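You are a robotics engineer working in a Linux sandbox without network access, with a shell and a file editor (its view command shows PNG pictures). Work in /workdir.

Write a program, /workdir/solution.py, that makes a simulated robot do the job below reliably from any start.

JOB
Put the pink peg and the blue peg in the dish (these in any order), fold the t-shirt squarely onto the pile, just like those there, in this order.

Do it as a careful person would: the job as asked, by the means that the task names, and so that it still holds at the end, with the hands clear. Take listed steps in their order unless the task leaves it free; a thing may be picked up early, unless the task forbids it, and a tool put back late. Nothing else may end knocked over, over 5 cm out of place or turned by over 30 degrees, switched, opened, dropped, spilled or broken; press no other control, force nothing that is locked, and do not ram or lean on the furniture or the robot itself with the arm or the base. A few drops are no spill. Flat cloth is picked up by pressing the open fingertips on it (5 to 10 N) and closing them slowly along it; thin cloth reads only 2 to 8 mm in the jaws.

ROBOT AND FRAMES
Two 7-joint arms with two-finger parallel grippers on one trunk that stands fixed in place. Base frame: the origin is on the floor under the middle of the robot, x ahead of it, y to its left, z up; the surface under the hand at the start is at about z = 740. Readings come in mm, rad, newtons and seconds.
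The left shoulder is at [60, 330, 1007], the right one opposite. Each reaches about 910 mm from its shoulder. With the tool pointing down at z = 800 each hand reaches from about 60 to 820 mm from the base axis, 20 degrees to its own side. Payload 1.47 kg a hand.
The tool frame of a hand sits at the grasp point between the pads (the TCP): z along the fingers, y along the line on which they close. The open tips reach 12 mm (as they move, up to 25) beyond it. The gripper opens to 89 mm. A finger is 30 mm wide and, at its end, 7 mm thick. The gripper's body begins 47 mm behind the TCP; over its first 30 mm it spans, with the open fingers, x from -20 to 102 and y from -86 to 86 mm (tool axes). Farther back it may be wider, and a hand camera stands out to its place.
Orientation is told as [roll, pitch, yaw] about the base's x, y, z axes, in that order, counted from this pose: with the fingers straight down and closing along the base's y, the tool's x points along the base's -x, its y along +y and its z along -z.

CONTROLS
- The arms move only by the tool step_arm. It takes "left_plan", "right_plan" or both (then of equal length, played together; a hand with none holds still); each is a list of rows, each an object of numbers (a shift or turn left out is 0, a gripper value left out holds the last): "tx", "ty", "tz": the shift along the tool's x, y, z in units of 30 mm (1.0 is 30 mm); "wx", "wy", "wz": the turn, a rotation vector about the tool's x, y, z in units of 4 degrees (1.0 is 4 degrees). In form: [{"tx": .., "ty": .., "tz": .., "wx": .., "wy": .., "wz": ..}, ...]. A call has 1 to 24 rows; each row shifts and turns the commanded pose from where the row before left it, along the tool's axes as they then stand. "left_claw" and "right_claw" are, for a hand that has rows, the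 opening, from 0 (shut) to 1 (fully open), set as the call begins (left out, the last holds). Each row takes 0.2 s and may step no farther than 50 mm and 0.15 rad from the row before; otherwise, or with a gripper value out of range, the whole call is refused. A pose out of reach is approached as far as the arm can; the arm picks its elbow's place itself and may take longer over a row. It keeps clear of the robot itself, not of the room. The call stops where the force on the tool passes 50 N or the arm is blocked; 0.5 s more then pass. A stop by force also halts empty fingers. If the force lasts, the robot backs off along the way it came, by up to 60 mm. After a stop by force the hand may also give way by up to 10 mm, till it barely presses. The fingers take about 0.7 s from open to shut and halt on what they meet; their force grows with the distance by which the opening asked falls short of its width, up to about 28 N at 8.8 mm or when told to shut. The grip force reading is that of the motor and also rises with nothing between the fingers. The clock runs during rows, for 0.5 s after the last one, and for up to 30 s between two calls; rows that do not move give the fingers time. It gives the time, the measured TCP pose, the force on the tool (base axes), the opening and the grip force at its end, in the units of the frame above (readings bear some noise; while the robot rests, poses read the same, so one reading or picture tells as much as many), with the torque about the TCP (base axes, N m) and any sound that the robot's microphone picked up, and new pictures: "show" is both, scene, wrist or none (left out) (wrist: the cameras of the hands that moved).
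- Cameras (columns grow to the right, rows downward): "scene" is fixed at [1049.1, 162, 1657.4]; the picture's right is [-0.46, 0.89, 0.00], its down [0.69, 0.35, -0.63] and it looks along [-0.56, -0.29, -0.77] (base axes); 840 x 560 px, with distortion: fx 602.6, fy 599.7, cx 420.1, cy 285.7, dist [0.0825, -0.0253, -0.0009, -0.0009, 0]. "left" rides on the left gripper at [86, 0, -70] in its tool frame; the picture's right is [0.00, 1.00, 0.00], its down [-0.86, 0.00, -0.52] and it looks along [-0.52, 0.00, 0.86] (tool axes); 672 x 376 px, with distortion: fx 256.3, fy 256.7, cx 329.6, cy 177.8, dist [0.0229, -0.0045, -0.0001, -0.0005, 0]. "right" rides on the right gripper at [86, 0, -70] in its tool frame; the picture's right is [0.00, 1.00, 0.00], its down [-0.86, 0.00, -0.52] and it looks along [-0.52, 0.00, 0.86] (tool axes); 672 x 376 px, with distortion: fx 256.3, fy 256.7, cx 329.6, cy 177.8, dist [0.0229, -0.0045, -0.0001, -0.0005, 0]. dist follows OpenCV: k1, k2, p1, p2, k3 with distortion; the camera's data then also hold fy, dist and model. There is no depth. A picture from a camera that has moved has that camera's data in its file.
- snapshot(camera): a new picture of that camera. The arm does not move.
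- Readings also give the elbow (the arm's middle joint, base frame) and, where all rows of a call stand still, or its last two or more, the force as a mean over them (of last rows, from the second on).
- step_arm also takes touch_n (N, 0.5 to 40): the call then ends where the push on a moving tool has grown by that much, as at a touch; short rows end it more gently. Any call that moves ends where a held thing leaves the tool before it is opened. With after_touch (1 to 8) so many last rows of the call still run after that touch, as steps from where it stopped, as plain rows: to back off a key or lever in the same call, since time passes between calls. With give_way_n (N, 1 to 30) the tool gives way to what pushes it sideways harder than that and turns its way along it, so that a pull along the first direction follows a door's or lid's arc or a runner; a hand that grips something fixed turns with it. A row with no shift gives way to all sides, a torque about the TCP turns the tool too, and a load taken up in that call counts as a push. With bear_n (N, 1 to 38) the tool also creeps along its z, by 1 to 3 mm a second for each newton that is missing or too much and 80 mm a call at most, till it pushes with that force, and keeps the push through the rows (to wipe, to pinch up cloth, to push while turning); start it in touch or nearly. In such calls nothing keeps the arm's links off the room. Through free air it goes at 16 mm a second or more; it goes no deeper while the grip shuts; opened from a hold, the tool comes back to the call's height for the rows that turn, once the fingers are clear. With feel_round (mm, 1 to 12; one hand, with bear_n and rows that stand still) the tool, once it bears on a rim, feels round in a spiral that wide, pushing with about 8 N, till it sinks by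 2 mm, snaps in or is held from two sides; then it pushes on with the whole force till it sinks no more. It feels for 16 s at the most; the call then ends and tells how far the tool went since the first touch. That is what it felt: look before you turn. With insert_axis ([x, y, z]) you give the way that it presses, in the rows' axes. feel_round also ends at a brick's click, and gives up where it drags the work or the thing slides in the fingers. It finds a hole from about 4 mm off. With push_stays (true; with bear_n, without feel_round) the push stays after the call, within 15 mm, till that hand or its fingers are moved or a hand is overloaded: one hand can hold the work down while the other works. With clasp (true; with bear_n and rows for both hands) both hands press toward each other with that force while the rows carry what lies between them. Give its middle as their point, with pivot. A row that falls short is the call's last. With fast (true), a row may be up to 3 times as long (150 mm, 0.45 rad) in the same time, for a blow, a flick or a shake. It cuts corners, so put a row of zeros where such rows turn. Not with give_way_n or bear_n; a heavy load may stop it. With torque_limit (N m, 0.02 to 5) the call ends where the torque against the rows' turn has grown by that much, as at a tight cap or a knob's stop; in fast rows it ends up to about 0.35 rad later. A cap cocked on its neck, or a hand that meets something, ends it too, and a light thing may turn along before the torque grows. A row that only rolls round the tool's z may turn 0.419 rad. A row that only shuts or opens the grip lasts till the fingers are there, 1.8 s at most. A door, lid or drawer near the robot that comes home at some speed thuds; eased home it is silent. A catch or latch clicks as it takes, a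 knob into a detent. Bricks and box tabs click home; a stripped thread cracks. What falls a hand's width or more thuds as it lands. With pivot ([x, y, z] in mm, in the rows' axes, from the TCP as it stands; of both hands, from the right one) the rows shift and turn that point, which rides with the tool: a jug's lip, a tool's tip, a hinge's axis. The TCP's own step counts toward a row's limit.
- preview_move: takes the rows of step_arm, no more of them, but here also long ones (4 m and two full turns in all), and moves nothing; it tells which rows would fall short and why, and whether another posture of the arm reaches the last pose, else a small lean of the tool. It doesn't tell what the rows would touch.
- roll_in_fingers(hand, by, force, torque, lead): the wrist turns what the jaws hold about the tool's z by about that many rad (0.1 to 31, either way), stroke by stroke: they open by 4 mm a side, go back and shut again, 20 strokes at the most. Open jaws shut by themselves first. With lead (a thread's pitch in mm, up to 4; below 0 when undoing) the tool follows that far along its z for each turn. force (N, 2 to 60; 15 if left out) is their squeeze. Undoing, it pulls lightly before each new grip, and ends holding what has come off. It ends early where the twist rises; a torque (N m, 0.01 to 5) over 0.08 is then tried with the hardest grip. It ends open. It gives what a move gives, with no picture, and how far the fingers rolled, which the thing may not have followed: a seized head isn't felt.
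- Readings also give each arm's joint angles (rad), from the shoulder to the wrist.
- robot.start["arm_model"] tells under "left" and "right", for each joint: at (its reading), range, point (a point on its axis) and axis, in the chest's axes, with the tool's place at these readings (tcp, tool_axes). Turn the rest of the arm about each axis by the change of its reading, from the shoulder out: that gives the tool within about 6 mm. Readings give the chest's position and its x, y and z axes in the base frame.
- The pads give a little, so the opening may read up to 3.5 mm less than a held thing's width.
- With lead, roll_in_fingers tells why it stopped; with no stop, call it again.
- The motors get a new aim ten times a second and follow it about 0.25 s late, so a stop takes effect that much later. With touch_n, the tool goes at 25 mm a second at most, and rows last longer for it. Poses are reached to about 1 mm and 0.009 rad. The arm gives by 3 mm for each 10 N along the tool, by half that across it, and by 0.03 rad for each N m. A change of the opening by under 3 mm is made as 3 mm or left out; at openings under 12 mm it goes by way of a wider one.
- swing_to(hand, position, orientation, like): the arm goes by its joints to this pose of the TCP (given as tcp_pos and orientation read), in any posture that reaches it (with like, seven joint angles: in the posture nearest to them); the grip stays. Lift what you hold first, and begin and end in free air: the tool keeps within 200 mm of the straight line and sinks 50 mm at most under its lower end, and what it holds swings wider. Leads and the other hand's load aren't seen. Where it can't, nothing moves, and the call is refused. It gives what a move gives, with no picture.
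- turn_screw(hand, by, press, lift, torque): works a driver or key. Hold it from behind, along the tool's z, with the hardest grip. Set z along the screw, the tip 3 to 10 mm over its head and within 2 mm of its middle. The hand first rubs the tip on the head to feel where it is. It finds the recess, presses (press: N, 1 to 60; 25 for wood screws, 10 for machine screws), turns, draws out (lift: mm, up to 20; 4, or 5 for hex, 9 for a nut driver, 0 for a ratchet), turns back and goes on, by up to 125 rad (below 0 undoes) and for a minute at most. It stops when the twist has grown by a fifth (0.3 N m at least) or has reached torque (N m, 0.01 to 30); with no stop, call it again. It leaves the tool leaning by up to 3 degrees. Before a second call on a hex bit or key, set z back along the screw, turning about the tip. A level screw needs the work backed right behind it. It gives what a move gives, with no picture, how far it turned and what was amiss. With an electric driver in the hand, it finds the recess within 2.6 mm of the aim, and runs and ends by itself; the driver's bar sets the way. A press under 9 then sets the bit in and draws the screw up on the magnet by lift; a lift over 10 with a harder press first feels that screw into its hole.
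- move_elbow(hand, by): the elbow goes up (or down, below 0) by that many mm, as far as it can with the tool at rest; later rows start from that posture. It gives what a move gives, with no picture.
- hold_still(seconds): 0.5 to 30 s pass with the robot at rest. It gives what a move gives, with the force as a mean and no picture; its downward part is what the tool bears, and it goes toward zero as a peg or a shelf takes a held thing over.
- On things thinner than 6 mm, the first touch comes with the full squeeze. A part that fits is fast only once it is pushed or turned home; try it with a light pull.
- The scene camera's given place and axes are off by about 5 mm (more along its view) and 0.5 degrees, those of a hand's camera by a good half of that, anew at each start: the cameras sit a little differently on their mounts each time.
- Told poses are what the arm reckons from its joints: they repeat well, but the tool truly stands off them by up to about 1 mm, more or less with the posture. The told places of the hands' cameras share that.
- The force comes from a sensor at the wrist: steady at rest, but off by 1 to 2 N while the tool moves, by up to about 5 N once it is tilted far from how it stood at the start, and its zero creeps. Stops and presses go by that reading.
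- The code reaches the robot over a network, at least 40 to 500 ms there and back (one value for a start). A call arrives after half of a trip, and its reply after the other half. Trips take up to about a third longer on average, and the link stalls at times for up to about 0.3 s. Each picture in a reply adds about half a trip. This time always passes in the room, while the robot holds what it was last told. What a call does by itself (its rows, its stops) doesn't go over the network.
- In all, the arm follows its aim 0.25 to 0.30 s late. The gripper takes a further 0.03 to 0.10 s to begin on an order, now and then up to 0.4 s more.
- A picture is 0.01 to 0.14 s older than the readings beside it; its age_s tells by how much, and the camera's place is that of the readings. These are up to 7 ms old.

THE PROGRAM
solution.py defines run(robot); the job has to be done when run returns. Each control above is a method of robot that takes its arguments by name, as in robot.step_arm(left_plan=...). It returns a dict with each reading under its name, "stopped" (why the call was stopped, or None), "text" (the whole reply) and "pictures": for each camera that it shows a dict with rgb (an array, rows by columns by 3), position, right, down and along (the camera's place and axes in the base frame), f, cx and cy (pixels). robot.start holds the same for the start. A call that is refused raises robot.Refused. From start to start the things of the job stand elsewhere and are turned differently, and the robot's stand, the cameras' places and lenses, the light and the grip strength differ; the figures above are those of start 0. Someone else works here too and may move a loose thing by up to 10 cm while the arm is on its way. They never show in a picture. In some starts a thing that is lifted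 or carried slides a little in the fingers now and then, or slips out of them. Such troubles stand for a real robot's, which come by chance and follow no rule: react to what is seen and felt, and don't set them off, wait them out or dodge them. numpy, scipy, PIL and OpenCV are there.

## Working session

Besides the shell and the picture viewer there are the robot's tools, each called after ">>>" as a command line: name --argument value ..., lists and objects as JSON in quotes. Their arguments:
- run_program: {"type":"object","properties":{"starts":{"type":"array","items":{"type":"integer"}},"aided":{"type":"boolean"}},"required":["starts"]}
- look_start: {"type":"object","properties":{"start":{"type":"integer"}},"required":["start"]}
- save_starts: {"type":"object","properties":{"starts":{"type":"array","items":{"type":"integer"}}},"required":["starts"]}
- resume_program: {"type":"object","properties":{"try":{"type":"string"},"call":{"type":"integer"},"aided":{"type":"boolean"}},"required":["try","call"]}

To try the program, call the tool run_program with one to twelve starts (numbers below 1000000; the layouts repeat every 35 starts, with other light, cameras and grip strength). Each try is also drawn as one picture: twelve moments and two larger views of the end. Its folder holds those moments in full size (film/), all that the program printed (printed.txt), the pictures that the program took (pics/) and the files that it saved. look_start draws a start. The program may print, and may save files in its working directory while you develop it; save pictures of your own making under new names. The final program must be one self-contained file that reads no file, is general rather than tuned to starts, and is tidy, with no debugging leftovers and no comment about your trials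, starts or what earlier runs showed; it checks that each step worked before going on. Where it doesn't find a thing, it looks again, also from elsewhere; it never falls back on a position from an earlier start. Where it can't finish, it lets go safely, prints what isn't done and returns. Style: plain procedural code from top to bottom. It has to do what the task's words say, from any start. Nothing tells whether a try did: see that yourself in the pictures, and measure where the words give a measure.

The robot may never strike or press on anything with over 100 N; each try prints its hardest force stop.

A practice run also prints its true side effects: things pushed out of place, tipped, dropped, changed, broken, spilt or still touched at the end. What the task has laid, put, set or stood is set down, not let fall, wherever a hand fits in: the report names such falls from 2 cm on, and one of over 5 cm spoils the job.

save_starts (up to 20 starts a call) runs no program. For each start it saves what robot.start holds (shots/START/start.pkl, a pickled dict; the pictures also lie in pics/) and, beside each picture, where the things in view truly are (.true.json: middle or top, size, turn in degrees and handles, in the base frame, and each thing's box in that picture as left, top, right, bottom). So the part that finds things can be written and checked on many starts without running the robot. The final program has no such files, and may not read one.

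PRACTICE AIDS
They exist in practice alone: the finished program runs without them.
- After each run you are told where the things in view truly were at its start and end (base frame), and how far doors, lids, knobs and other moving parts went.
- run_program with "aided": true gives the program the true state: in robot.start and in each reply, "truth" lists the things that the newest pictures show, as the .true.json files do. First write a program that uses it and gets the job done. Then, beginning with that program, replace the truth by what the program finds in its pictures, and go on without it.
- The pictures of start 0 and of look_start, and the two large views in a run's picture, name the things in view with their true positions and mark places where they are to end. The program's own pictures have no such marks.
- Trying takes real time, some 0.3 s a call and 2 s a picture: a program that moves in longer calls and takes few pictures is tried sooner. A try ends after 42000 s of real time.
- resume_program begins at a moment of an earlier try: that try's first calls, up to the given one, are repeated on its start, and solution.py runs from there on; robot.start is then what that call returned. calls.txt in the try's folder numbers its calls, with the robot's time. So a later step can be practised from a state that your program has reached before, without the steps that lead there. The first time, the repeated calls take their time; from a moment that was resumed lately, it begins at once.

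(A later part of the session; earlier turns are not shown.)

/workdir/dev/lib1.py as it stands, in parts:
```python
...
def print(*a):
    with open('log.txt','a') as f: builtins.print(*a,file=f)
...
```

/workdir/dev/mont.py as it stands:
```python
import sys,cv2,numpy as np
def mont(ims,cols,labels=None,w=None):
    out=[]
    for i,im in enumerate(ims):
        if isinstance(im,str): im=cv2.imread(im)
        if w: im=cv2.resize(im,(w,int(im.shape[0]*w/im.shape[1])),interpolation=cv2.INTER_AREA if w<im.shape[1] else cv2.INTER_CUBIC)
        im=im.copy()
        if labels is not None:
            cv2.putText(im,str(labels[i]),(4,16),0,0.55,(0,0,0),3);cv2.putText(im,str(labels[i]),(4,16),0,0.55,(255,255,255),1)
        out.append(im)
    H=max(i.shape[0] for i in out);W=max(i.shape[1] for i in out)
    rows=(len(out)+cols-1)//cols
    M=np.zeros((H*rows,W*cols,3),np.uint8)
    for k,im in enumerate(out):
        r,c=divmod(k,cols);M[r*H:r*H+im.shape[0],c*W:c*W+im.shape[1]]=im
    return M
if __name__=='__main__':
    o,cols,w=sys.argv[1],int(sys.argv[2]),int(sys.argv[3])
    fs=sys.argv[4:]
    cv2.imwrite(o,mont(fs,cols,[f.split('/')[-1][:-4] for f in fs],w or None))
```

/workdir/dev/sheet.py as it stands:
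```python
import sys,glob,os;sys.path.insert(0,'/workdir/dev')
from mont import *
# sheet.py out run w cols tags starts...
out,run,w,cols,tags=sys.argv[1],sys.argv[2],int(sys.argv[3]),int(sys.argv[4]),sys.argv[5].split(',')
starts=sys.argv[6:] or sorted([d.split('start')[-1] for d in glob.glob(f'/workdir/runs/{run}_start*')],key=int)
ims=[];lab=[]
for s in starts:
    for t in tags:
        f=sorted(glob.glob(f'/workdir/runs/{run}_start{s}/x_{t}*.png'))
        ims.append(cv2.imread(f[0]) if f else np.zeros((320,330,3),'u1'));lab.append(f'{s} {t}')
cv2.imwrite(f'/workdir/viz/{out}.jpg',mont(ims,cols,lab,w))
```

>>> run_program --starts '[0,14,8,9,18,19,31,32,30,3,26,29]' --aided true

```text
start 0: the program ran to its end; ended at 368 s after 194 calls; force stops 0; side effects: none; picture: runs/010_start0/film.png
truly, at the start (base frame, mm): pink peg middle [292.0, 283.0, 754.0], turned -133.0 degrees; line dish top [521.0, 309.0, 744.0], turned -58.0 degrees; blue peg middle [343.0, 235.0, 754.0], turned -133.0 degrees; red t-shirt middle [714.0, -459.0, 772.0], its own corners (two of the hem, then the upper outer ends) [[643.0, -495.0, 741.0], [706.0, -459.0, 741.0], [799.0, -530.0, 741.0], [633.0, -411.0, 741.0]], the middle of its top edge [800.0, -446.0, 745.0], 21% lying open; dish middle [521.0, 309.0, 760.0], turned -58.0 degrees; wooden mat middle [318.0, 259.0, 743.0], turned -133.0 degrees; folded yellow t-shirt middle [353.0, -369.0, 771.0], turned -82.0 degrees; folded blue t-shirt middle [364.0, -359.0, 750.0], turned -85.0 degrees
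truly, at the end (base frame, mm): pink peg middle [505.0, 300.0, 752.0], turned 122.0 degrees; line dish top [521.0, 308.0, 744.0], turned -58.0 degrees; blue peg middle [532.0, 315.0, 752.0], turned 122.0 degrees; red t-shirt middle [340.0, -367.0, 790.0], its own corners (two of the hem, then the upper outer ends) [[411.0, -252.0, 742.0], [449.0, -463.0, 777.0], [391.0, -439.0, 794.0], [374.0, -332.0, 796.0]], the middle of its top edge [450.0, -350.0, 783.0], 33% lying open; folded yellow t-shirt middle [353.0, -369.0, 771.0], turned -82.0 degrees; folded blue t-shirt middle [364.0, -359.0, 750.0], turned -85.0 degrees

start 14: the program ran to its end; ended at 378 s after 195 calls; force stops 0; side effects: none; picture: runs/010_start14/film.png
truly, at the start (base frame, mm): pink peg middle [273.0, 164.0, 754.0], turned -114.0 degrees; line dish top [487.0, 82.0, 744.0], turned -98.0 degrees; blue peg middle [337.0, 135.0, 754.0], turned -114.0 degrees; red t-shirt middle [719.0, -598.0, 772.0], its own corners (two of the hem, then the upper outer ends) [[642.0, -616.0, 741.0], [712.0, -596.0, 741.0], [784.0, -688.0, 741.0], [653.0, -531.0, 741.0]], the middle of its top edge [806.0, -607.0, 745.0], 21% lying open; dish middle [487.0, 82.0, 760.0], turned -98.0 degrees; wooden mat middle [305.0, 149.0, 743.0], turned -114.0 degrees; folded yellow t-shirt middle [352.0, -591.0, 771.0], turned -103.0 degrees; folded blue t-shirt middle [362.0, -593.0, 750.0], turned -105.0 degrees
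truly, at the end (base frame, mm): pink peg middle [470.0, 83.0, 752.0], turned -98.0 degrees; line dish top [486.0, 82.0, 744.0], turned -98.0 degrees; blue peg middle [499.0, 78.0, 752.0], turned -98.0 degrees; red t-shirt middle [349.0, -592.0, 798.0], its own corners (two of the hem, then the upper outer ends) [[434.0, -547.0, 783.0], [449.0, -644.0, 785.0], [477.0, -669.0, 762.0], [289.0, -565.0, 793.0]], the middle of its top edge [420.0, -618.0, 784.0], 28% lying open; folded yellow t-shirt middle [352.0, -591.0, 771.0], turned -103.0 degrees; folded blue t-shirt middle [362.0, -593.0, 750.0], turned -105.0 degrees

start 8: the program ran to its end; ended at 119 s after 74 calls; force stops 0; side effects: none; picture: runs/010_start8/film.png
truly, at the start (base frame, mm): pink peg middle [322.0, 750.0, 754.0], turned -61.0 degrees; line dish top [526.0, 791.0, 744.0], turned -88.0 degrees; blue peg middle [383.0, 784.0, 754.0], turned -61.0 degrees; red t-shirt middle [693.0, -12.0, 772.0], its own corners (two of the hem, then the upper outer ends) [[615.0, -27.0, 741.0], [686.0, -10.0, 741.0], [755.0, -104.0, 741.0], [628.0, 57.0, 741.0]], the middle of its top edge [779.0, -24.0, 745.0], 21% lying open; folded yellow t-shirt middle [388.0, 10.0, 771.0], turned -74.0 degrees; folded blue t-shirt middle [397.0, 22.0, 750.0], turned -77.0 degrees
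truly, at the end (base frame, mm): pink peg middle [504.0, 792.0, 752.0], turned -87.0 degrees; line dish top [523.0, 790.0, 744.0], turned -87.0 degrees; blue peg middle [534.0, 793.0, 752.0], turned -88.0 degrees; red t-shirt middle [692.0, -12.0, 771.0], its own corners (two of the hem, then the upper outer ends) [[614.0, -28.0, 741.0], [685.0, -10.0, 741.0], [755.0, -104.0, 741.0], [628.0, 58.0, 741.0]], the middle of its top edge [779.0, -24.0, 745.0], 21% lying open; wooden mat middle [353.0, 767.0, 743.0], turned -61.0 degrees; dish middle [523.0, 790.0, 760.0], turned -87.0 degrees
Not done: the t-shirt is not folded onto the pile.

start 9: the program ran to its end; ended at 318 s after 193 calls; force stops 0; side effects: none; picture: runs/010_start9/film.png
truly, at the start (base frame, mm): pink peg middle [340.0, 196.0, 754.0], turned 135.0 degrees; line dish top [536.0, 128.0, 744.0], turned -94.0 degrees; blue peg middle [291.0, 146.0, 754.0], turned 135.0 degrees; red t-shirt middle [628.0, -569.0, 772.0], its own corners (two of the hem, then the upper outer ends) [[549.0, -576.0, 741.0], [621.0, -566.0, 741.0], [679.0, -667.0, 741.0], [572.0, -494.0, 741.0]], the middle of its top edge [712.0, -590.0, 745.0], 21% lying open; dish middle [536.0, 128.0, 760.0], turned -94.0 degrees; wooden mat middle [316.0, 171.0, 743.0], turned 135.0 degrees; folded yellow t-shirt middle [386.0, -486.0, 771.0], turned -95.0 degrees; folded blue t-shirt middle [395.0, -488.0, 750.0], turned -98.0 degrees
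truly, at the end (base frame, mm): pink peg middle [519.0, 127.0, 752.0], turned 87.0 degrees; line dish top [535.0, 128.0, 744.0], turned -94.0 degrees; blue peg middle [549.0, 125.0, 752.0], turned 86.0 degrees; red t-shirt middle [375.0, -492.0, 792.0], its own corners (two of the hem, then the upper outer ends) [[476.0, -440.0, 793.0], [451.0, -551.0, 792.0], [401.0, -577.0, 751.0], [391.0, -489.0, 789.0]], the middle of its top edge [496.0, -489.0, 783.0], 32% lying open; folded yellow t-shirt middle [385.0, -486.0, 771.0], turned -95.0 degrees; folded blue t-shirt middle [395.0, -488.0, 750.0], turned -98.0 degrees

start 18: the program ran to its end; ended at 344 s after 193 calls; force stops 0; side effects: none; picture: runs/010_start18/film.png
truly, at the start (base frame, mm): pink peg middle [382.0, 270.0, 754.0], turned 8.0 degrees; line dish top [566.0, 234.0, 744.0], turned -117.0 degrees; blue peg middle [372.0, 339.0, 754.0], turned 8.0 degrees; red t-shirt middle [725.0, -401.0, 772.0], its own corners (two of the hem, then the upper outer ends) [[646.0, -408.0, 741.0], [718.0, -398.0, 741.0], [777.0, -499.0, 741.0], [668.0, -326.0, 741.0]], the middle of its top edge [809.0, -422.0, 745.0], 20% lying open; folded yellow t-shirt middle [402.0, -398.0, 771.0], turned -76.0 degrees; folded blue t-shirt middle [412.0, -386.0, 750.0], turned -79.0 degrees; wooden mat middle [377.0, 304.0, 743.0], turned 8.0 degrees; dish middle [566.0, 234.0, 760.0], turned -117.0 degrees
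truly, at the end (base frame, mm): pink peg middle [546.0, 248.0, 752.0], turned 63.0 degrees; line dish top [563.0, 236.0, 744.0], turned -117.0 degrees; blue peg middle [572.0, 233.0, 752.0], turned 61.0 degrees; red t-shirt middle [374.0, -408.0, 794.0], its own corners (two of the hem, then the upper outer ends) [[458.0, -360.0, 790.0], [484.0, -425.0, 788.0], [396.0, -473.0, 792.0], [388.0, -404.0, 794.0]], the middle of its top edge [491.0, -374.0, 783.0], 29% lying open; folded yellow t-shirt middle [402.0, -398.0, 771.0], turned -76.0 degrees; folded blue t-shirt middle [412.0, -386.0, 750.0], turned -79.0 degrees

start 19: the program ran to its end; ended at 351 s after 192 calls; force stops 0; side effects: none; picture: runs/010_start19/film.png
truly, at the start (base frame, mm): pink peg middle [332.0, 116.0, 754.0], turned -17.0 degrees; line dish top [557.0, 101.0, 744.0], turned -79.0 degrees; blue peg middle [353.0, 183.0, 754.0], turned -17.0 degrees; red t-shirt middle [711.0, -599.0, 772.0], its own corners (two of the hem, then the upper outer ends) [[634.0, -584.0, 741.0], [706.0, -594.0, 741.0], [735.0, -707.0, 741.0], [677.0, -511.0, 741.0]], the middle of its top edge [787.0, -642.0, 745.0], 21% lying open; wooden mat middle [343.0, 149.0, 743.0], turned -17.0 degrees; dish middle [557.0, 101.0, 760.0], turned -79.0 degrees; folded yellow t-shirt middle [411.0, -578.0, 771.0], turned -71.0 degrees; folded blue t-shirt middle [420.0, -568.0, 750.0], turned -74.0 degrees
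truly, at the end (base frame, mm): pink peg middle [541.0, 97.0, 752.0], turned -80.0 degrees; line dish top [557.0, 101.0, 744.0], turned -79.0 degrees; blue peg middle [570.0, 102.0, 752.0], turned -79.0 degrees; red t-shirt middle [403.0, -575.0, 800.0], its own corners (two of the hem, then the upper outer ends) [[480.0, -454.0, 788.0], [528.0, -623.0, 791.0], [534.0, -552.0, 790.0], [335.0, -609.0, 795.0]], the middle of its top edge [484.0, -567.0, 783.0], 29% lying open; folded yellow t-shirt middle [411.0, -578.0, 771.0], turned -71.0 degrees; folded blue t-shirt middle [420.0, -568.0, 750.0], turned -74.0 degrees

start 31: the program ran to its end; ended at 564 s after 223 calls; force stops 0; side effects: none; picture: runs/010_start31/film.png
truly, at the start (base frame, mm): pink peg middle [295.0, 736.0, 754.0], turned -85.0 degrees; line dish top [521.0, 771.0, 744.0], turned -91.0 degrees; blue peg middle [365.0, 743.0, 754.0], turned -85.0 degrees; red t-shirt middle [666.0, 8.0, 772.0], its own corners (two of the hem, then the upper outer ends) [[590.0, 30.0, 741.0], [661.0, 13.0, 741.0], [679.0, -102.0, 741.0], [641.0, 99.0, 741.0]], the middle of its top edge [737.0, -42.0, 745.0], 21% lying open; folded yellow t-shirt middle [378.0, 53.0, 771.0], turned -114.0 degrees; folded blue t-shirt middle [387.0, 58.0, 750.0], turned -117.0 degrees; wooden mat middle [330.0, 740.0, 743.0], turned -85.0 degrees
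truly, at the end (base frame, mm): pink peg middle [498.0, 773.0, 752.0], turned -90.0 degrees; line dish top [518.0, 771.0, 744.0], turned -91.0 degrees; blue peg middle [528.0, 774.0, 752.0], turned -92.0 degrees; red t-shirt middle [516.0, 338.0, 749.0], its own corners (two of the hem, then the upper outer ends) [[744.0, 388.0, 743.0], [590.0, 109.0, 742.0], [388.0, 257.0, 747.0], [509.0, 532.0, 741.0]], the middle of its top edge [358.0, 388.0, 746.0], 75% lying open; wooden mat middle [330.0, 740.0, 743.0], turned -85.0 degrees; dish middle [518.0, 771.0, 760.0], turned -91.0 degrees
Not done: the t-shirt is not folded onto the pile.

start 32: the program ran to its end; ended at 410 s after 217 calls; force stops 0; side effects: none; picture: runs/010_start32/film.png
truly, at the start (base frame, mm): pink peg middle [347.0, 149.0, 754.0], turned -83.0 degrees; line dish top [561.0, 186.0, 744.0], turned -79.0 degrees; blue peg middle [416.0, 158.0, 754.0], turned -83.0 degrees; red t-shirt middle [755.0, -572.0, 772.0], its own corners (two of the hem, then the upper outer ends) [[676.0, -569.0, 741.0], [749.0, -567.0, 741.0], [795.0, -675.0, 741.0], [708.0, -490.0, 741.0]], the middle of its top edge [836.0, -602.0, 745.0], 21% lying open; wooden mat middle [381.0, 154.0, 743.0], turned -83.0 degrees; folded yellow t-shirt middle [435.0, -405.0, 771.0], turned -92.0 degrees; folded blue t-shirt middle [445.0, -404.0, 750.0], turned -95.0 degrees; dish middle [561.0, 186.0, 760.0], turned -79.0 degrees
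truly, at the end (base frame, mm): pink peg middle [542.0, 202.0, 752.0], turned -66.0 degrees; line dish top [565.0, 221.0, 744.0], turned -66.0 degrees; blue peg middle [504.0, 205.0, 748.0], turned -75.0 degrees; red t-shirt middle [419.0, -383.0, 774.0], its own corners (two of the hem, then the upper outer ends) [[199.0, -280.0, 734.0], [222.0, -434.0, 727.0], [516.0, -434.0, 796.0], [500.0, -288.0, 749.0]], the middle of its top edge [600.0, -392.0, 749.0], 53% lying open; folded yellow t-shirt middle [399.0, -399.0, 771.0], turned -100.0 degrees; folded blue t-shirt middle [444.0, -405.0, 750.0], turned -95.0 degrees

start 30: the program ran to its end; ended at 372 s after 189 calls; force stops 1, the hardest at 52 N; side effects: none; picture: runs/010_start30/film.png
truly, at the start (base frame, mm): pink peg middle [327.0, 242.0, 754.0], turned -61.0 degrees; line dish top [561.0, 275.0, 744.0], turned -113.0 degrees; blue peg middle [388.0, 276.0, 754.0], turned -61.0 degrees; red t-shirt middle [698.0, -401.0, 772.0], its own corners (two of the hem, then the upper outer ends) [[627.0, -436.0, 741.0], [691.0, -401.0, 741.0], [782.0, -473.0, 741.0], [618.0, -351.0, 741.0]], the middle of its top edge [784.0, -390.0, 745.0], 21% lying open; folded yellow t-shirt middle [433.0, -355.0, 771.0], turned -116.0 degrees; folded blue t-shirt middle [442.0, -351.0, 750.0], turned -119.0 degrees; wooden mat middle [357.0, 259.0, 743.0], turned -61.0 degrees; dish middle [561.0, 275.0, 760.0], turned -113.0 degrees
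truly, at the end (base frame, mm): pink peg middle [485.0, 300.0, 752.0], turned 70.0 degrees; line dish top [516.0, 289.0, 744.0], turned -110.0 degrees; blue peg middle [510.0, 291.0, 752.0], turned 68.0 degrees; red t-shirt middle [479.0, -279.0, 778.0], its own corners (two of the hem, then the upper outer ends) [[412.0, -344.0, 810.0], [254.0, -315.0, 753.0], [531.0, -325.0, 792.0], [583.0, -252.0, 756.0]], the middle of its top edge [577.0, -241.0, 742.0], 32% lying open; folded yellow t-shirt middle [419.0, -350.0, 771.0], turned -114.0 degrees; folded blue t-shirt middle [442.0, -351.0, 750.0], turned -119.0 degrees

start 3: the program ran to its end; ended at 342 s after 189 calls; force stops 0; side effects: none; picture: runs/010_start3/film.png
truly, at the start (base frame, mm): pink peg middle [293.0, 204.0, 754.0], turned -101.0 degrees; line dish top [533.0, 175.0, 744.0], turned -61.0 degrees; blue peg middle [361.0, 191.0, 754.0], turned -101.0 degrees; red t-shirt middle [682.0, -564.0, 772.0], its own corners (two of the hem, then the upper outer ends) [[611.0, -598.0, 741.0], [675.0, -563.0, 741.0], [766.0, -637.0, 741.0], [603.0, -514.0, 741.0]], the middle of its top edge [769.0, -553.0, 745.0], 20% lying open; dish middle [533.0, 175.0, 760.0], turned -61.0 degrees; wooden mat middle [327.0, 198.0, 743.0], turned -101.0 degrees; folded yellow t-shirt middle [384.0, -492.0, 771.0], turned -95.0 degrees; folded blue t-shirt middle [394.0, -494.0, 750.0], turned -98.0 degrees
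truly, at the end (base frame, mm): pink peg middle [520.0, 166.0, 752.0], turned -61.0 degrees; line dish top [533.0, 175.0, 744.0], turned -61.0 degrees; blue peg middle [545.0, 180.0, 752.0], turned -61.0 degrees; red t-shirt middle [352.0, -485.0, 799.0], its own corners (two of the hem, then the upper outer ends) [[457.0, -426.0, 789.0], [414.0, -607.0, 788.0], [380.0, -545.0, 792.0], [350.0, -465.0, 811.0]], the middle of its top edge [476.0, -481.0, 783.0], 28% lying open; folded yellow t-shirt middle [384.0, -492.0, 771.0], turned -95.0 degrees; folded blue t-shirt middle [394.0, -494.0, 750.0], turned -98.0 degrees

start 26: the program ran to its end; ended at 299 s after 161 calls; force stops 0; side effects: none; picture: runs/010_start26/film.png
truly, at the start (base frame, mm): pink peg middle [376.0, 519.0, 754.0], turned 36.0 degrees; line dish top [547.0, 572.0, 744.0], turned -76.0 degrees; blue peg middle [335.0, 576.0, 754.0], turned 36.0 degrees; red t-shirt middle [640.0, -160.0, 772.0], its own corners (two of the hem, then the upper outer ends) [[564.0, -182.0, 741.0], [633.0, -158.0, 741.0], [710.0, -245.0, 741.0], [570.0, -97.0, 741.0]], the middle of its top edge [727.0, -164.0, 745.0], 21% lying open; folded yellow t-shirt middle [331.0, -109.0, 771.0], turned -82.0 degrees; folded blue t-shirt middle [342.0, -99.0, 750.0], turned -85.0 degrees; wooden mat middle [355.0, 547.0, 743.0], turned 36.0 degrees; dish middle [547.0, 572.0, 760.0], turned -76.0 degrees
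truly, at the end (base frame, mm): pink peg middle [528.0, 569.0, 752.0], turned 104.0 degrees; line dish top [545.0, 572.0, 744.0], turned -76.0 degrees; blue peg middle [554.0, 577.0, 752.0], turned 105.0 degrees; red t-shirt middle [485.0, 193.0, 748.0], its own corners (two of the hem, then the upper outer ends) [[725.0, 257.0, 742.0], [650.0, 3.0, 742.0], [386.0, 182.0, 741.0], [448.0, 347.0, 748.0]], the middle of its top edge [296.0, 224.0, 742.0], 72% lying open; wooden mat middle [356.0, 548.0, 743.0], turned 36.0 degrees; dish middle [545.0, 572.0, 760.0], turned -76.0 degrees
Not done: the t-shirt is not folded onto the pile.

start 29: the program ran to its end; ended at 115 s after 77 calls; force stops 0; side effects: none; picture: runs/010_start29/film.png
truly, at the start (base frame, mm): pink peg middle [355.0, 514.0, 754.0], turned -20.0 degrees; line dish top [608.0, 588.0, 744.0], turned -93.0 degrees; blue peg middle [380.0, 580.0, 754.0], turned -20.0 degrees; red t-shirt middle [727.0, -136.0, 772.0], its own corners (two of the hem, then the upper outer ends) [[656.0, -172.0, 741.0], [719.0, -135.0, 741.0], [812.0, -207.0, 741.0], [646.0, -87.0, 741.0]], the middle of its top edge [813.0, -124.0, 745.0], 21% lying open; folded yellow t-shirt middle [431.0, 8.0, 771.0], turned -60.0 degrees; folded blue t-shirt middle [437.0, 12.0, 750.0], turned -63.0 degrees; wooden mat middle [367.0, 547.0, 743.0], turned -20.0 degrees
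truly, at the end (base frame, mm): pink peg middle [592.0, 587.0, 752.0], turned 87.0 degrees; line dish top [607.0, 588.0, 744.0], turned -93.0 degrees; blue peg middle [619.0, 587.0, 752.0], turned 89.0 degrees; red t-shirt middle [727.0, -136.0, 772.0], its own corners (two of the hem, then the upper outer ends) [[656.0, -172.0, 741.0], [719.0, -135.0, 741.0], [812.0, -207.0, 741.0], [646.0, -87.0, 741.0]], the middle of its top edge [813.0, -124.0, 745.0], 21% lying open; wooden mat middle [368.0, 547.0, 743.0], turned -20.0 degrees; dish middle [607.0, 588.0, 760.0], turned -93.0 degrees
Not done: the t-shirt is not folded onto the pile.
```

```bash
cd /workdir; python dev/sheet.py a 010 215 9 drag,F,flat,siderh,siders,sidelh,sidels,fold,pile 0 14 9 18 19 3; python dev/sheet.py b 010 215 9 drag,F,flat,siderh,siders,sidelh,sidels,fold,pile 31 32 30 26
```

```text
(no output)
```

View /workdir/viz/a.jpg

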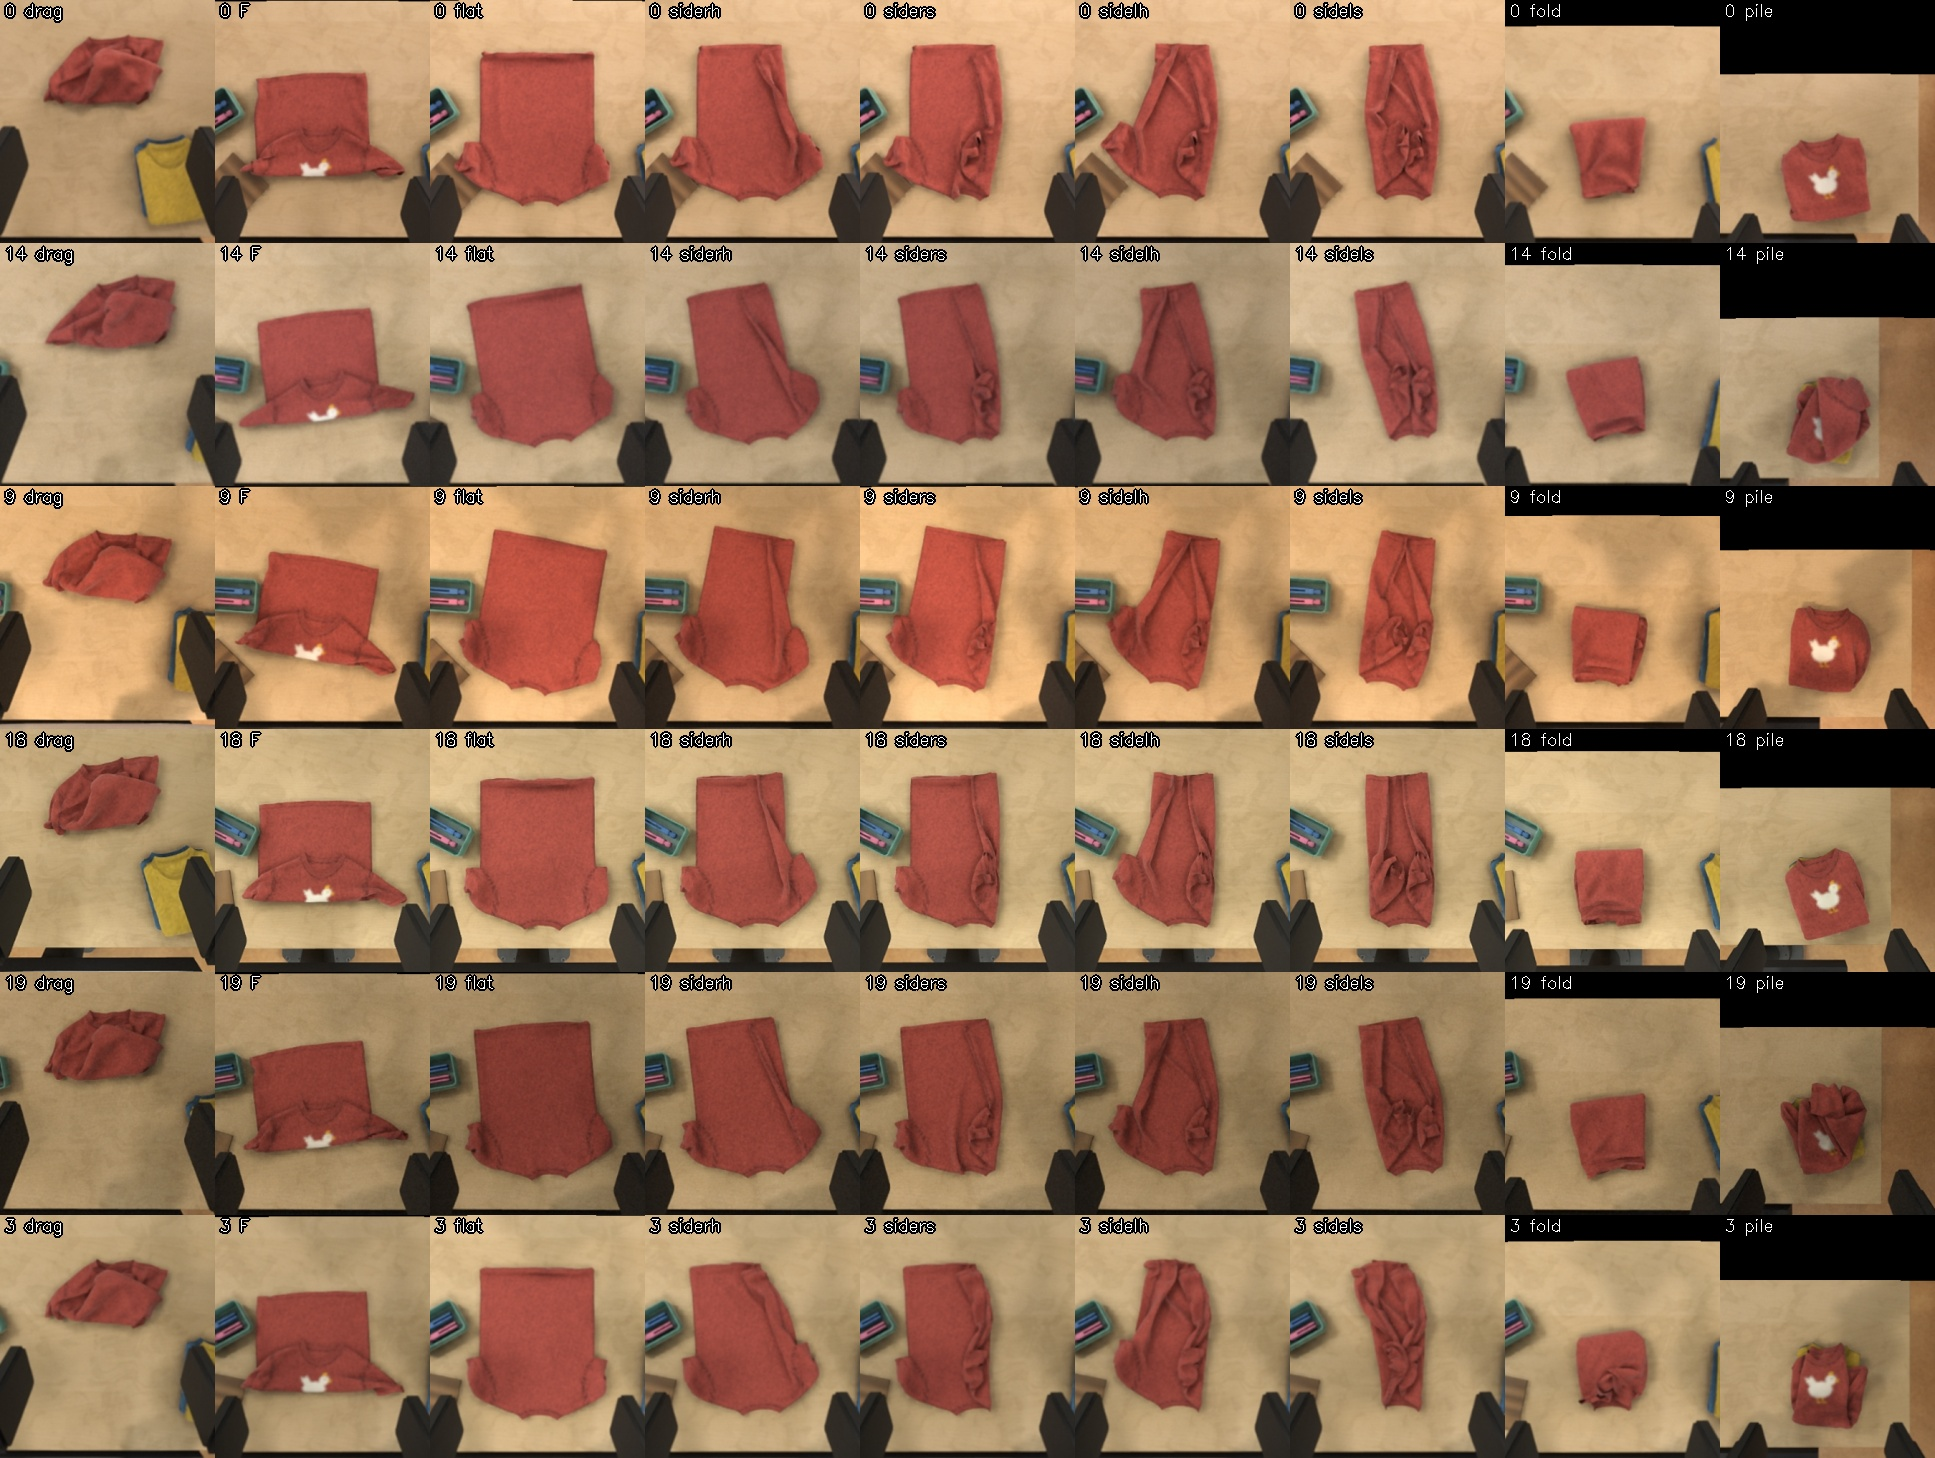

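View /workdir/viz/b.jpg

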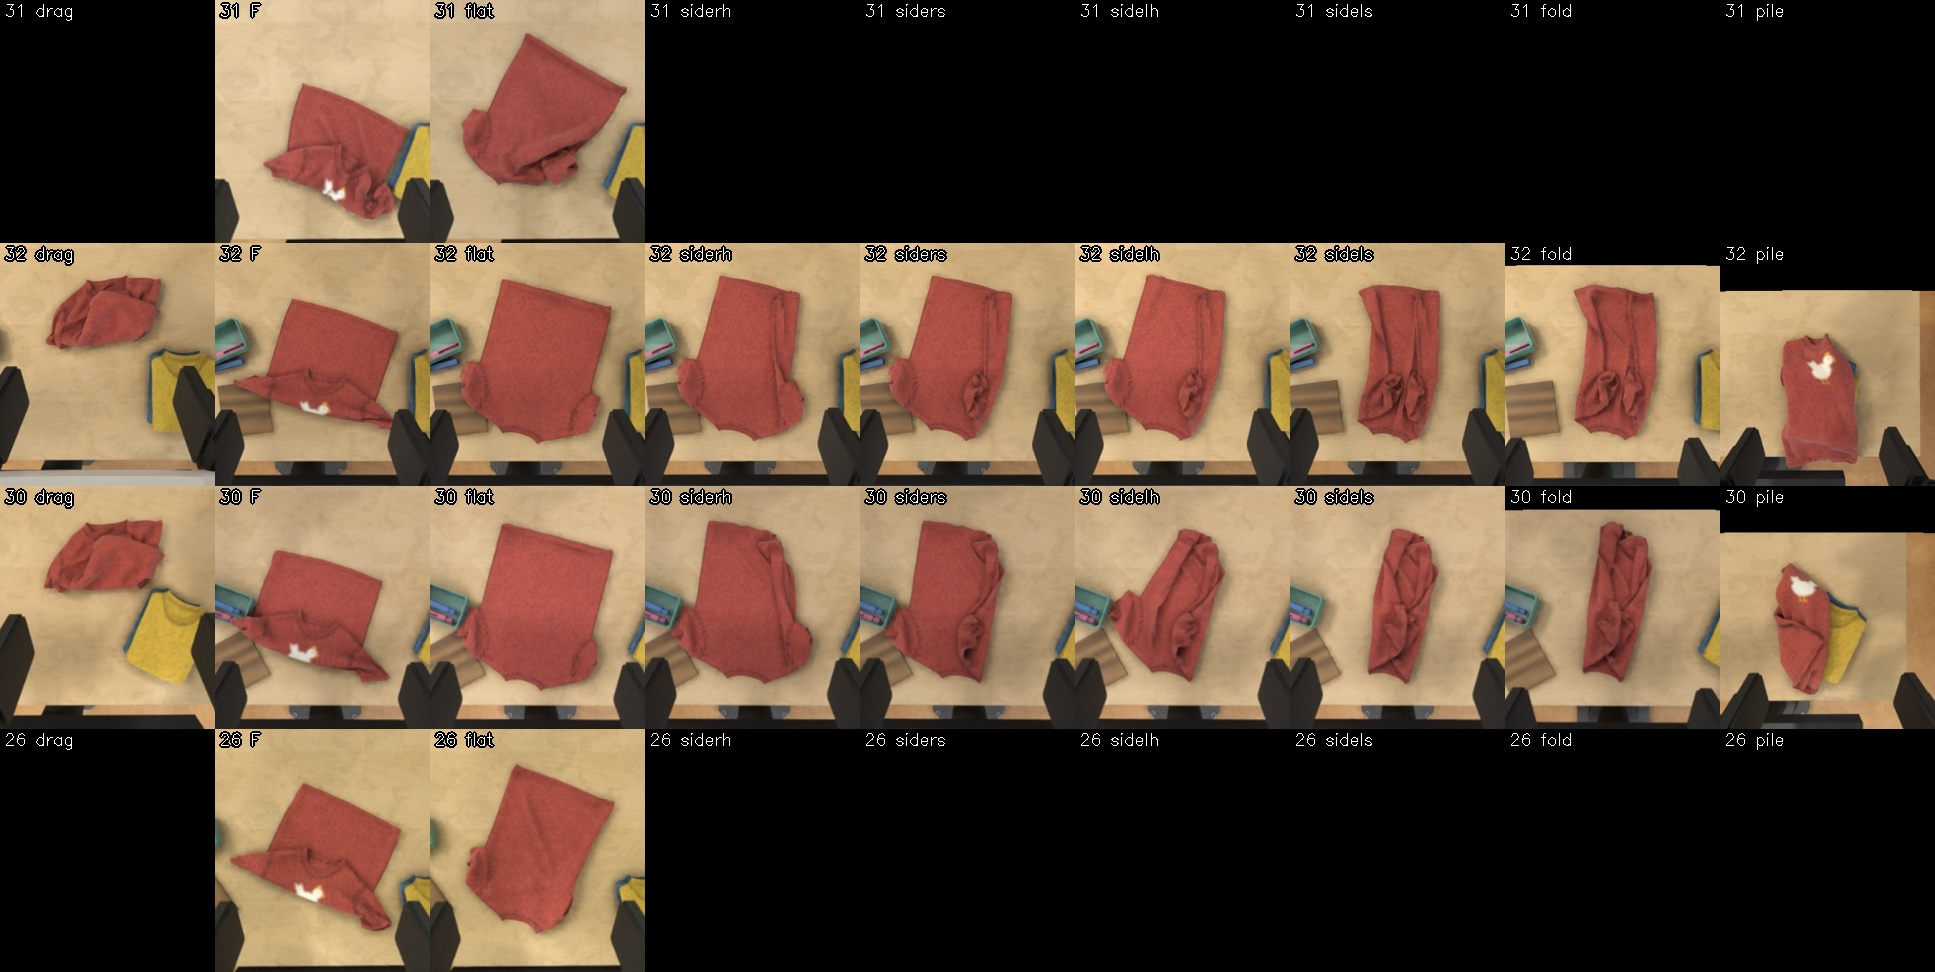

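```bash
cd /workdir; for s in 8 29; do echo == $s; grep -v "^    \(left\|right\)\|^HEM" runs/010_start$s/log.txt | tail -14 | cut -c1-170; done; echo == 32; grep -n -v "^    \(left\|right\)\|^HEM" runs/010_start32/log.txt | sed -n '1,/FRAME/p' | grep -v "swin\|snap" | cut -c1-150 | tail -48
```

```text
== 8
#64 step t=103.2 real=193 l [623, 60, 770, 130, 0, 0] F[-0.4, -0.5, 5.4] w5.6 r [752, -106, 789, -73, -1, 8] F[0.4, 0.3, 0.4] w0.0  
#65 step t=105.2 real=59 l [623, 60, 771, 130, 0, 0] F[0.3, 0.1, 0.0] w50.1 r [752, -106, 789, -73, -1, 8] F[0.5, 0.6, 0.1] w50.1  
#66 step t=106.7 real=25 l [623, 61, 844, 130, 0, 0] F[0.2, 0.3, -0.4] w50.1 r [751, -107, 833, -73, -1, 8] F[0.4, 0.7, -0.6] w50.1  
   SHORT left [622.9, 59.7, 879.5, 129.6, 0.5, -0.3] [623.2, 60.6, 843.7, 129.7, -0.1, -0.2] [0.469, 0.644, -0.031, 1.496, 0.026, 1.002, 2.693]
   SHORT right [752.5, -106.4, 898.0, -73.3, -1.4, 7.5] [751.1, -106.9, 833.0, -73.3, -0.9, 7.7] [0.25, 1.255, 0.086, 0.459, 0.051, 1.408, 1.546]
#67 step t=107.6 real=3 r [749, -107, 848, -73, -1, 8] F[0.5, 0.1, 0.1] w50.1  
   SHORT right [751.1, -106.9, 905.0, -73.3, -0.9, 7.7] [749.3, -107.3, 847.8, -73.2, -0.9, 7.6] [0.25, 1.237, 0.086, 0.45, 0.052, 1.435, 1.548]
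#68 swin t=110.2 real=7  
#69 step t=111.2 real=3 l [624, 61, 905, 130, 0, 0] F[0.1, -0.4, -0.8] w50.1  
#70 swin t=115.0 real=10  
#71 step t=116.3 real=3 l [425, 320, 1220, 0, 31, 0] F[-0.7, 0.2, 0.1] w88.8  
#72 snap t=116.3 real=2  PIC
LOOK F 2 [[614, -28, 741], [685, -10, 741], [755, -104, 741], [628, 58, 741]] [779, -24, 745] 0.2 850.0
#73 swin t=119.1 real=7  
== 29
#66 step t=98.7 real=3 l [614, -9, 916, -188, 2, -1] F[0.3, 0.3, -0.2] w50.5 r [805, -191, 891, -53, 27, -36] F[0.1, -0.3, -0.5] w49.8  
   SHORT left [613.5, -9.0, 1015.4, -187.8, 1.7, -1.4] [613.7, -8.8, 916.5, -187.8, 1.7, -1.4] [0.223, 0.686, 0.482, 1.297, -0.318, 1.194, -2.562]
   SHORT right [806.3, -191.2, 976.8, -52.6, 27.2, -35.8] [805.0, -191.3, 891.1, -52.7, 27.0, -35.9] [0.333, 1.023, 0.093, 0.899, -0.929, 1.162, 1.658]
#67 step t=99.8 real=2 r [806, -191, 906, -53, 27, -36] F[-0.1, -0.2, -0.5] w49.8  
#68 swin t=102.5 real=6  
#69 swin t=107.1 real=10  
#70 step t=108.4 real=3 l [415, 329, 1220, 0, 31, 0] F[0.0, -0.1, -0.3] w88.9  
#71 snap t=108.4 real=1  PIC
#72 swin t=109.8 real=2  
#73 snap t=109.8 real=1  PIC
#74 swin t=112.6 real=6  
#75 snap t=112.6 real=1  PIC
LOOK F 2 [[656, -172, 741], [719, -135, 741], [812, -207, 741], [646, -87, 741]] [813, -124, 745] 0.2 851.0
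#76 swin t=115.3 real=5  
== 32
7:#5 step t=10.1 real=2 l [415, 400, 1220, 0, 31, 0] F[-0.1, 0.5, 0.1] w34.7  
11:PEG pink [346.8, 150.7] 97.6 105.5 19.7 [347.0, 149.0, 754.0] -83.0
12:#8 step t=14.0 real=2 l [347, 151, 795, -83, 0, 0] F[0.4, 0.0, 0.1] w34.7  
13:#9 step t=16.2 real=4 l [347, 151, 771, -82, 0, 0] F[-0.1, 0.2, 1.2] w34.7 stopped in row 7 (left hand): the force on the tool changed by as much a
14:#10 step t=17.3 real=2 l [347, 151, 773, -82, 0, 0] F[0.1, 0.2, 0.4] w34.7  
15:#11 step t=18.8 real=2 l [347, 151, 773, -82, 0, 0] F[0.2, -0.1, 0.3] w16.0  
16:#12 step t=20.2 real=3 l [346, 151, 883, -82, 0, 0] F[0.2, 0.1, -0.2] w16.0  
17:#13 step t=22.2 real=5 l [558, 192, 936, -79, 0, 0] F[-0.1, 0.1, -0.2] w16.0  
19:DISH [560.7, 186.0] 100.9 152.7 92.6 [561.0, 186.0, 760.0] -79.0
20:#15 step t=24.4 real=4 l [547, 183, 815, -79, 0, 0] F[0.1, 0.2, 0.1] w16.0  
21:#16 step t=27.4 real=6 l [547, 184, 770, -79, 0, 0] F[-0.2, 0.2, 0.3] w16.0 stopped in row 11 (left hand): the force on the tool changed by as much
22:#17 step t=28.6 real=2 l [547, 183, 771, -79, 0, 0] F[-0.1, 0.0, -0.4] w24.9  
23:#18 step t=30.1 real=2 l [547, 184, 880, -79, 0, 0] F[0.1, 0.0, -0.2] w24.9  
24:#19 step t=31.0 real=1 l [546, 185, 905, -79, 0, 0] F[-0.1, 0.1, 0.1] w24.9  
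27:#21 step t=35.1 real=3 l [492, 192, 1220, 0, 31, 0] F[-0.3, 0.8, 0.1] w88.8  
32:#26 step t=38.7 real=2 l [492, 192, 1220, 0, 31, 0] F[-0.1, 0.5, 0.3] w34.7  
36:PEG blue [416.3, 159.4] 97.6 104.4 19.2 [417.0, 158.0, 754.0] -83.0
37:#29 step t=43.2 real=2 l [416, 159, 795, -82, 0, 0] F[0.0, -0.3, 0.0] w34.7  
38:#30 step t=45.4 real=4 l [417, 159, 771, -83, 0, 0] F[-0.5, -0.1, 1.0] w34.7 stopped in row 7 (left hand): the force on the tool changed by as much
39:#31 step t=46.4 real=2 l [416, 160, 773, -83, 0, 0] F[0.2, -0.3, 0.0] w34.7  
40:#32 step t=47.9 real=2 l [416, 160, 773, -83, 0, 0] F[0.0, 0.0, 0.1] w16.0  
41:#33 step t=49.3 real=3 l [416, 160, 884, -82, 0, 0] F[0.0, 0.1, -0.1] w16.0  
42:#34 step t=51.0 real=4 l [556, 187, 935, -79, 0, 0] F[-0.4, -0.2, 0.2] w16.0  
44:DISH [560.0, 186.0] 100.8 152.8 92.5 [560.0, 186.0, 760.0] -79.0
45:#36 step t=53.2 real=4 l [574, 189, 815, -79, 0, 0] F[0.0, 0.0, 0.0] w16.0  
46:#37 step t=56.0 real=7 l [573, 188, 778, -80, 0, 0] F[0.1, -0.2, 0.8] w16.0 stopped in row 10 (left hand): the force on the tool changed by as much
47:#38 step t=57.2 real=3 l [574, 188, 778, -80, 0, 0] F[0.1, -0.1, 0.2] w24.9  
48:#39 step t=58.6 real=2 l [573, 188, 887, -79, 0, 0] F[-0.1, -0.1, -0.3] w24.9  
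49:#40 step t=59.7 real=1 l [574, 188, 905, -80, 0, 0] F[0.0, 0.0, 0.2] w24.9  
52:#42 step t=64.0 real=3 l [492, 188, 1220, 0, 31, 0] F[-0.3, 0.7, 0.0] w88.5  
64:FRAME 301.0 [500.0, -60.0] -15
```

```bash
cd /workdir; for s in 0 14 9 18 19 32; do echo == $s; grep -E "^(HALF|SIDE|STRIP|PACKET|END|WATCH)|SHORT|REFUSED" runs/010_start$s/log.txt | python -c "
import sys,re,numpy as np
for l in sys.stdin:
    if l.startswith('WATCH'):
        a=eval(l[l.index('['):]); print('   W',round(np.median(a)),end='');continue
    print(re.sub(r'\.\d','',l.strip()).replace(', ',',')[:200])
"; done
```

```text
== 0
HALF 222
SIDE -1 hem True [487,4] -0 [81,202,215,157,158,159,157] [98,179,189,124,97,89,82]
   W 99   W 85SIDE -1 sleeve True [487,6] -0 [73,198,214,157,158,158,157] [66,77,89,98,99,95,86]
SIDE 1 hem True [487,6] 0 [76,164,211,191,115,89,72] [65,75,88,98,98,95,85]
   W 98   W 86SIDE 1 sleeve True [487,-11] 5 [81,94,97,102,102,90,76] [61,77,90,98,98,92,84]
STRIP [487,-10] 1 -201 236 85 -66 [235,235]
PACKET [486,-8] 3 216 [162,170,182,196,210] ('left','right') PILE [351,-369] 8 [353,-369,771] -82
END [348,-367] 232 229 100 [[233,-281,802],[264,-487,798],[456,-459,794],[419,-238,752]] [353,-369,771] -82
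== 14
HALF 243
SHORT left [686,-10,905,100,-0,-0] [686,-10,881,100,-0,-0] [001,136,-023,044,026,164,241]
SIDE -1 hem True [498,-201] 8 [111,195,204,162,161,160,159] [111,162,159,90,87,80,75]
   W 102   W 85SIDE -1 sleeve True [498,-200] 7 [109,193,202,161,161,159,159] [68,80,86,89,87,81,75]
SIDE 1 hem True [498,-202] 7 [92,173,198,187,119,96,88] [66,80,84,88,85,83,74]
   W 99   W 85SIDE 1 sleeve True [500,-214] 11 [73,81,86,95,100,96,90] [63,79,85,87,85,82,73]
STRIP [499,-212] 12 -205 232 84 -75 [234,231]
PACKET [498,-205] 13 215 [170,185,196,203,204] ('right',) PILE [347,-587] -12 [352,-591,771] -103
END [351,-600] 252 210 169 [[265,-483,800],[298,-676,791],[477,-679,757],[449,-532,787]] [352,-591,771] -103
== 9
HALF 222
SHORT left [723,-24,884,79,6,-3] [721,-24,863,79,6,-3] [085,153,035,0,-035,154,194]
SHORT left [721,-24,905,79,6,-3] [720,-23,872,79,6,-3] [083,137,035,003,-033,168,194]
SIDE -1 hem True [484,-131] -11 [104,196,195,160,159,159,159] [101,162,161,103,77,74,69]
   W 83SIDE -1 sleeve True [484,-131] -11 [104,194,195,160,159,159,159] [87,89,86,82,79,76,71]
SIDE 1 hem True [484,-131] -11 [80,165,201,167,100,94,89] [82,87,86,80,79,75,71]
   W 103   W 100   W 90SIDE 1 sleeve True [480,-148] -5 [94,110,107,104,101,99,88] [60,78,83,84,72,71,72]
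STRIP [481,-138] -8 -202 230 86 -69 [235,229]
PACKET [482,-136] -5 208 [177,191,203,209,203] ('left','right') PILE [386,-485] -4 [386,-486,771] -95
END [389,-494] 230 221 175 [[281,-563,788],[465,-593,771],[498,-402,795],[290,-383,801]] [385,-486,771] -95
== 18
HALF 229
SIDE -1 hem True [498,-22] -0 [93,187,199,157,157,157,155] [102,164,174,142,90,88,86]
   W 86SIDE -1 sleeve True [498,-22] -0 [93,187,199,157,157,157,155] [80,88,88,90,90,90,86]
SIDE 1 hem True [498,-24] -0 [77,165,193,169,103,89,85] [78,84,86,88,90,90,86]
   W 104   W 88SIDE 1 sleeve True [498,-34] 3 [83,94,92,91,91,90,88] [75,84,87,89,88,90,87]
STRIP [498,-34] 0 -207 221 95 -78 [223,227]
PACKET [497,-31] 0 212 [170,182,192,190,186] ('left','right') PILE [398,-396] 14 [402,-398,771] -76
END [387,-399] 225 201 17 [[262,-343,800],[311,-515,797],[506,-453,788],[439,-281,776]] [402,-398,771] -76
== 19
HALF 222
SIDE -1 hem True [486,-193] 6 [108,198,197,160,159,160,160] [119,174,152,105,98,93,89]
   W 103   W 85SIDE -1 sleeve True [485,-186] 5 [99,190,193,159,160,160,158] [70,86,96,105,103,98,92]
SIDE 1 hem True [485,-185] 5 [92,173,201,178,107,89,82] [72,85,97,105,103,98,90]
   W 112   W 80SIDE 1 sleeve True [487,-205] 11 [87,93,97,99,99,92,86] [72,90,99,105,101,97,91]
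STRIP [488,-208] 8 -211 228 97 -75 [225,226]
PACKET [487,-207] 5 219 [178,185,198,207,209] ('right',) PILE [408,-578] 19 [411,-578,771] -71
END [417,-584] 245 223 20 [[287,-525,802],[329,-647,810],[522,-643,792],[480,-454,788]] [411,-578,771] -71
== 32
HALF 243
SHORT left [751,16,885,74,6,-3] [748,17,810,74,6,-3] [026,139,-005,094,009,176,131]
SHORT right [681,-253,882,-104,-0,0] [682,-252,818,-104,-0,0] [096,089,035,196,-024,058,167]
SHORT left [748,17,905,74,6,-3] [745,18,828,74,6,-3] [026,146,-005,028,009,139,131]
SIDE -1 hem True [504,-70] -15 [86,187,205,158,158,159,158] [94,158,159,103,97,85,76]
   W 95   W 89SIDE -1 sleeve True [504,-70] -15 [86,187,205,158,158,159,158] [79,95,100,105,98,86,78]
SIDE 1 hem False [504,-70] -14 [83,186,206,159,159,158,156] [75,93,99,104,97,86,74]
SIDE 1 hem False [504,-70] -14 [83,186,208,159,159,158,155] [75,93,98,104,97,86,74]
SIDE 1 hem False [504,-70] -14 [79,186,207,159,159,157,152] [75,94,99,105,97,86,76]
   W 104   W 82SIDE 1 sleeve True [500,-83] -9 [72,96,89,90,97,109,148] [81,96,102,104,96,86,75]
STRIP [499,-92] -14 -205 224 148 -51 [210,228]
REFUSED left [724,-16,905,76,-9,-36] it found no way there; nothing moved
SHORT left [724,-16,905,76,-9,-36] [714,-5,905,75,-9,-35] [002,16,087,0,072,163,107]
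SHORT left [724,-16,789,76,-9,-36] [720,-12,852,75,-8,-36] [075,128,022,056,05,151,192]
SHORT right [706,-161,788,-104,0,0] [706,-159,824,-104,0,0] [072,041,-023,118,021,18,263]
SHORT left [724,-16,758,76,-9,-36] [721,-13,788,75,-8,-36] [059,133,018,063,044,167,162]
PACKET [500,-86] -3 419 [178,200,198,190,218] ('left','right') PILE [433,-400] 0 [435,-405,771] -92
END [408,-374] 357 210 3 [[199,-280,734],[215,-498,741],[607,-409,758],[587,-283,755]] [399,-399,771] -100
```

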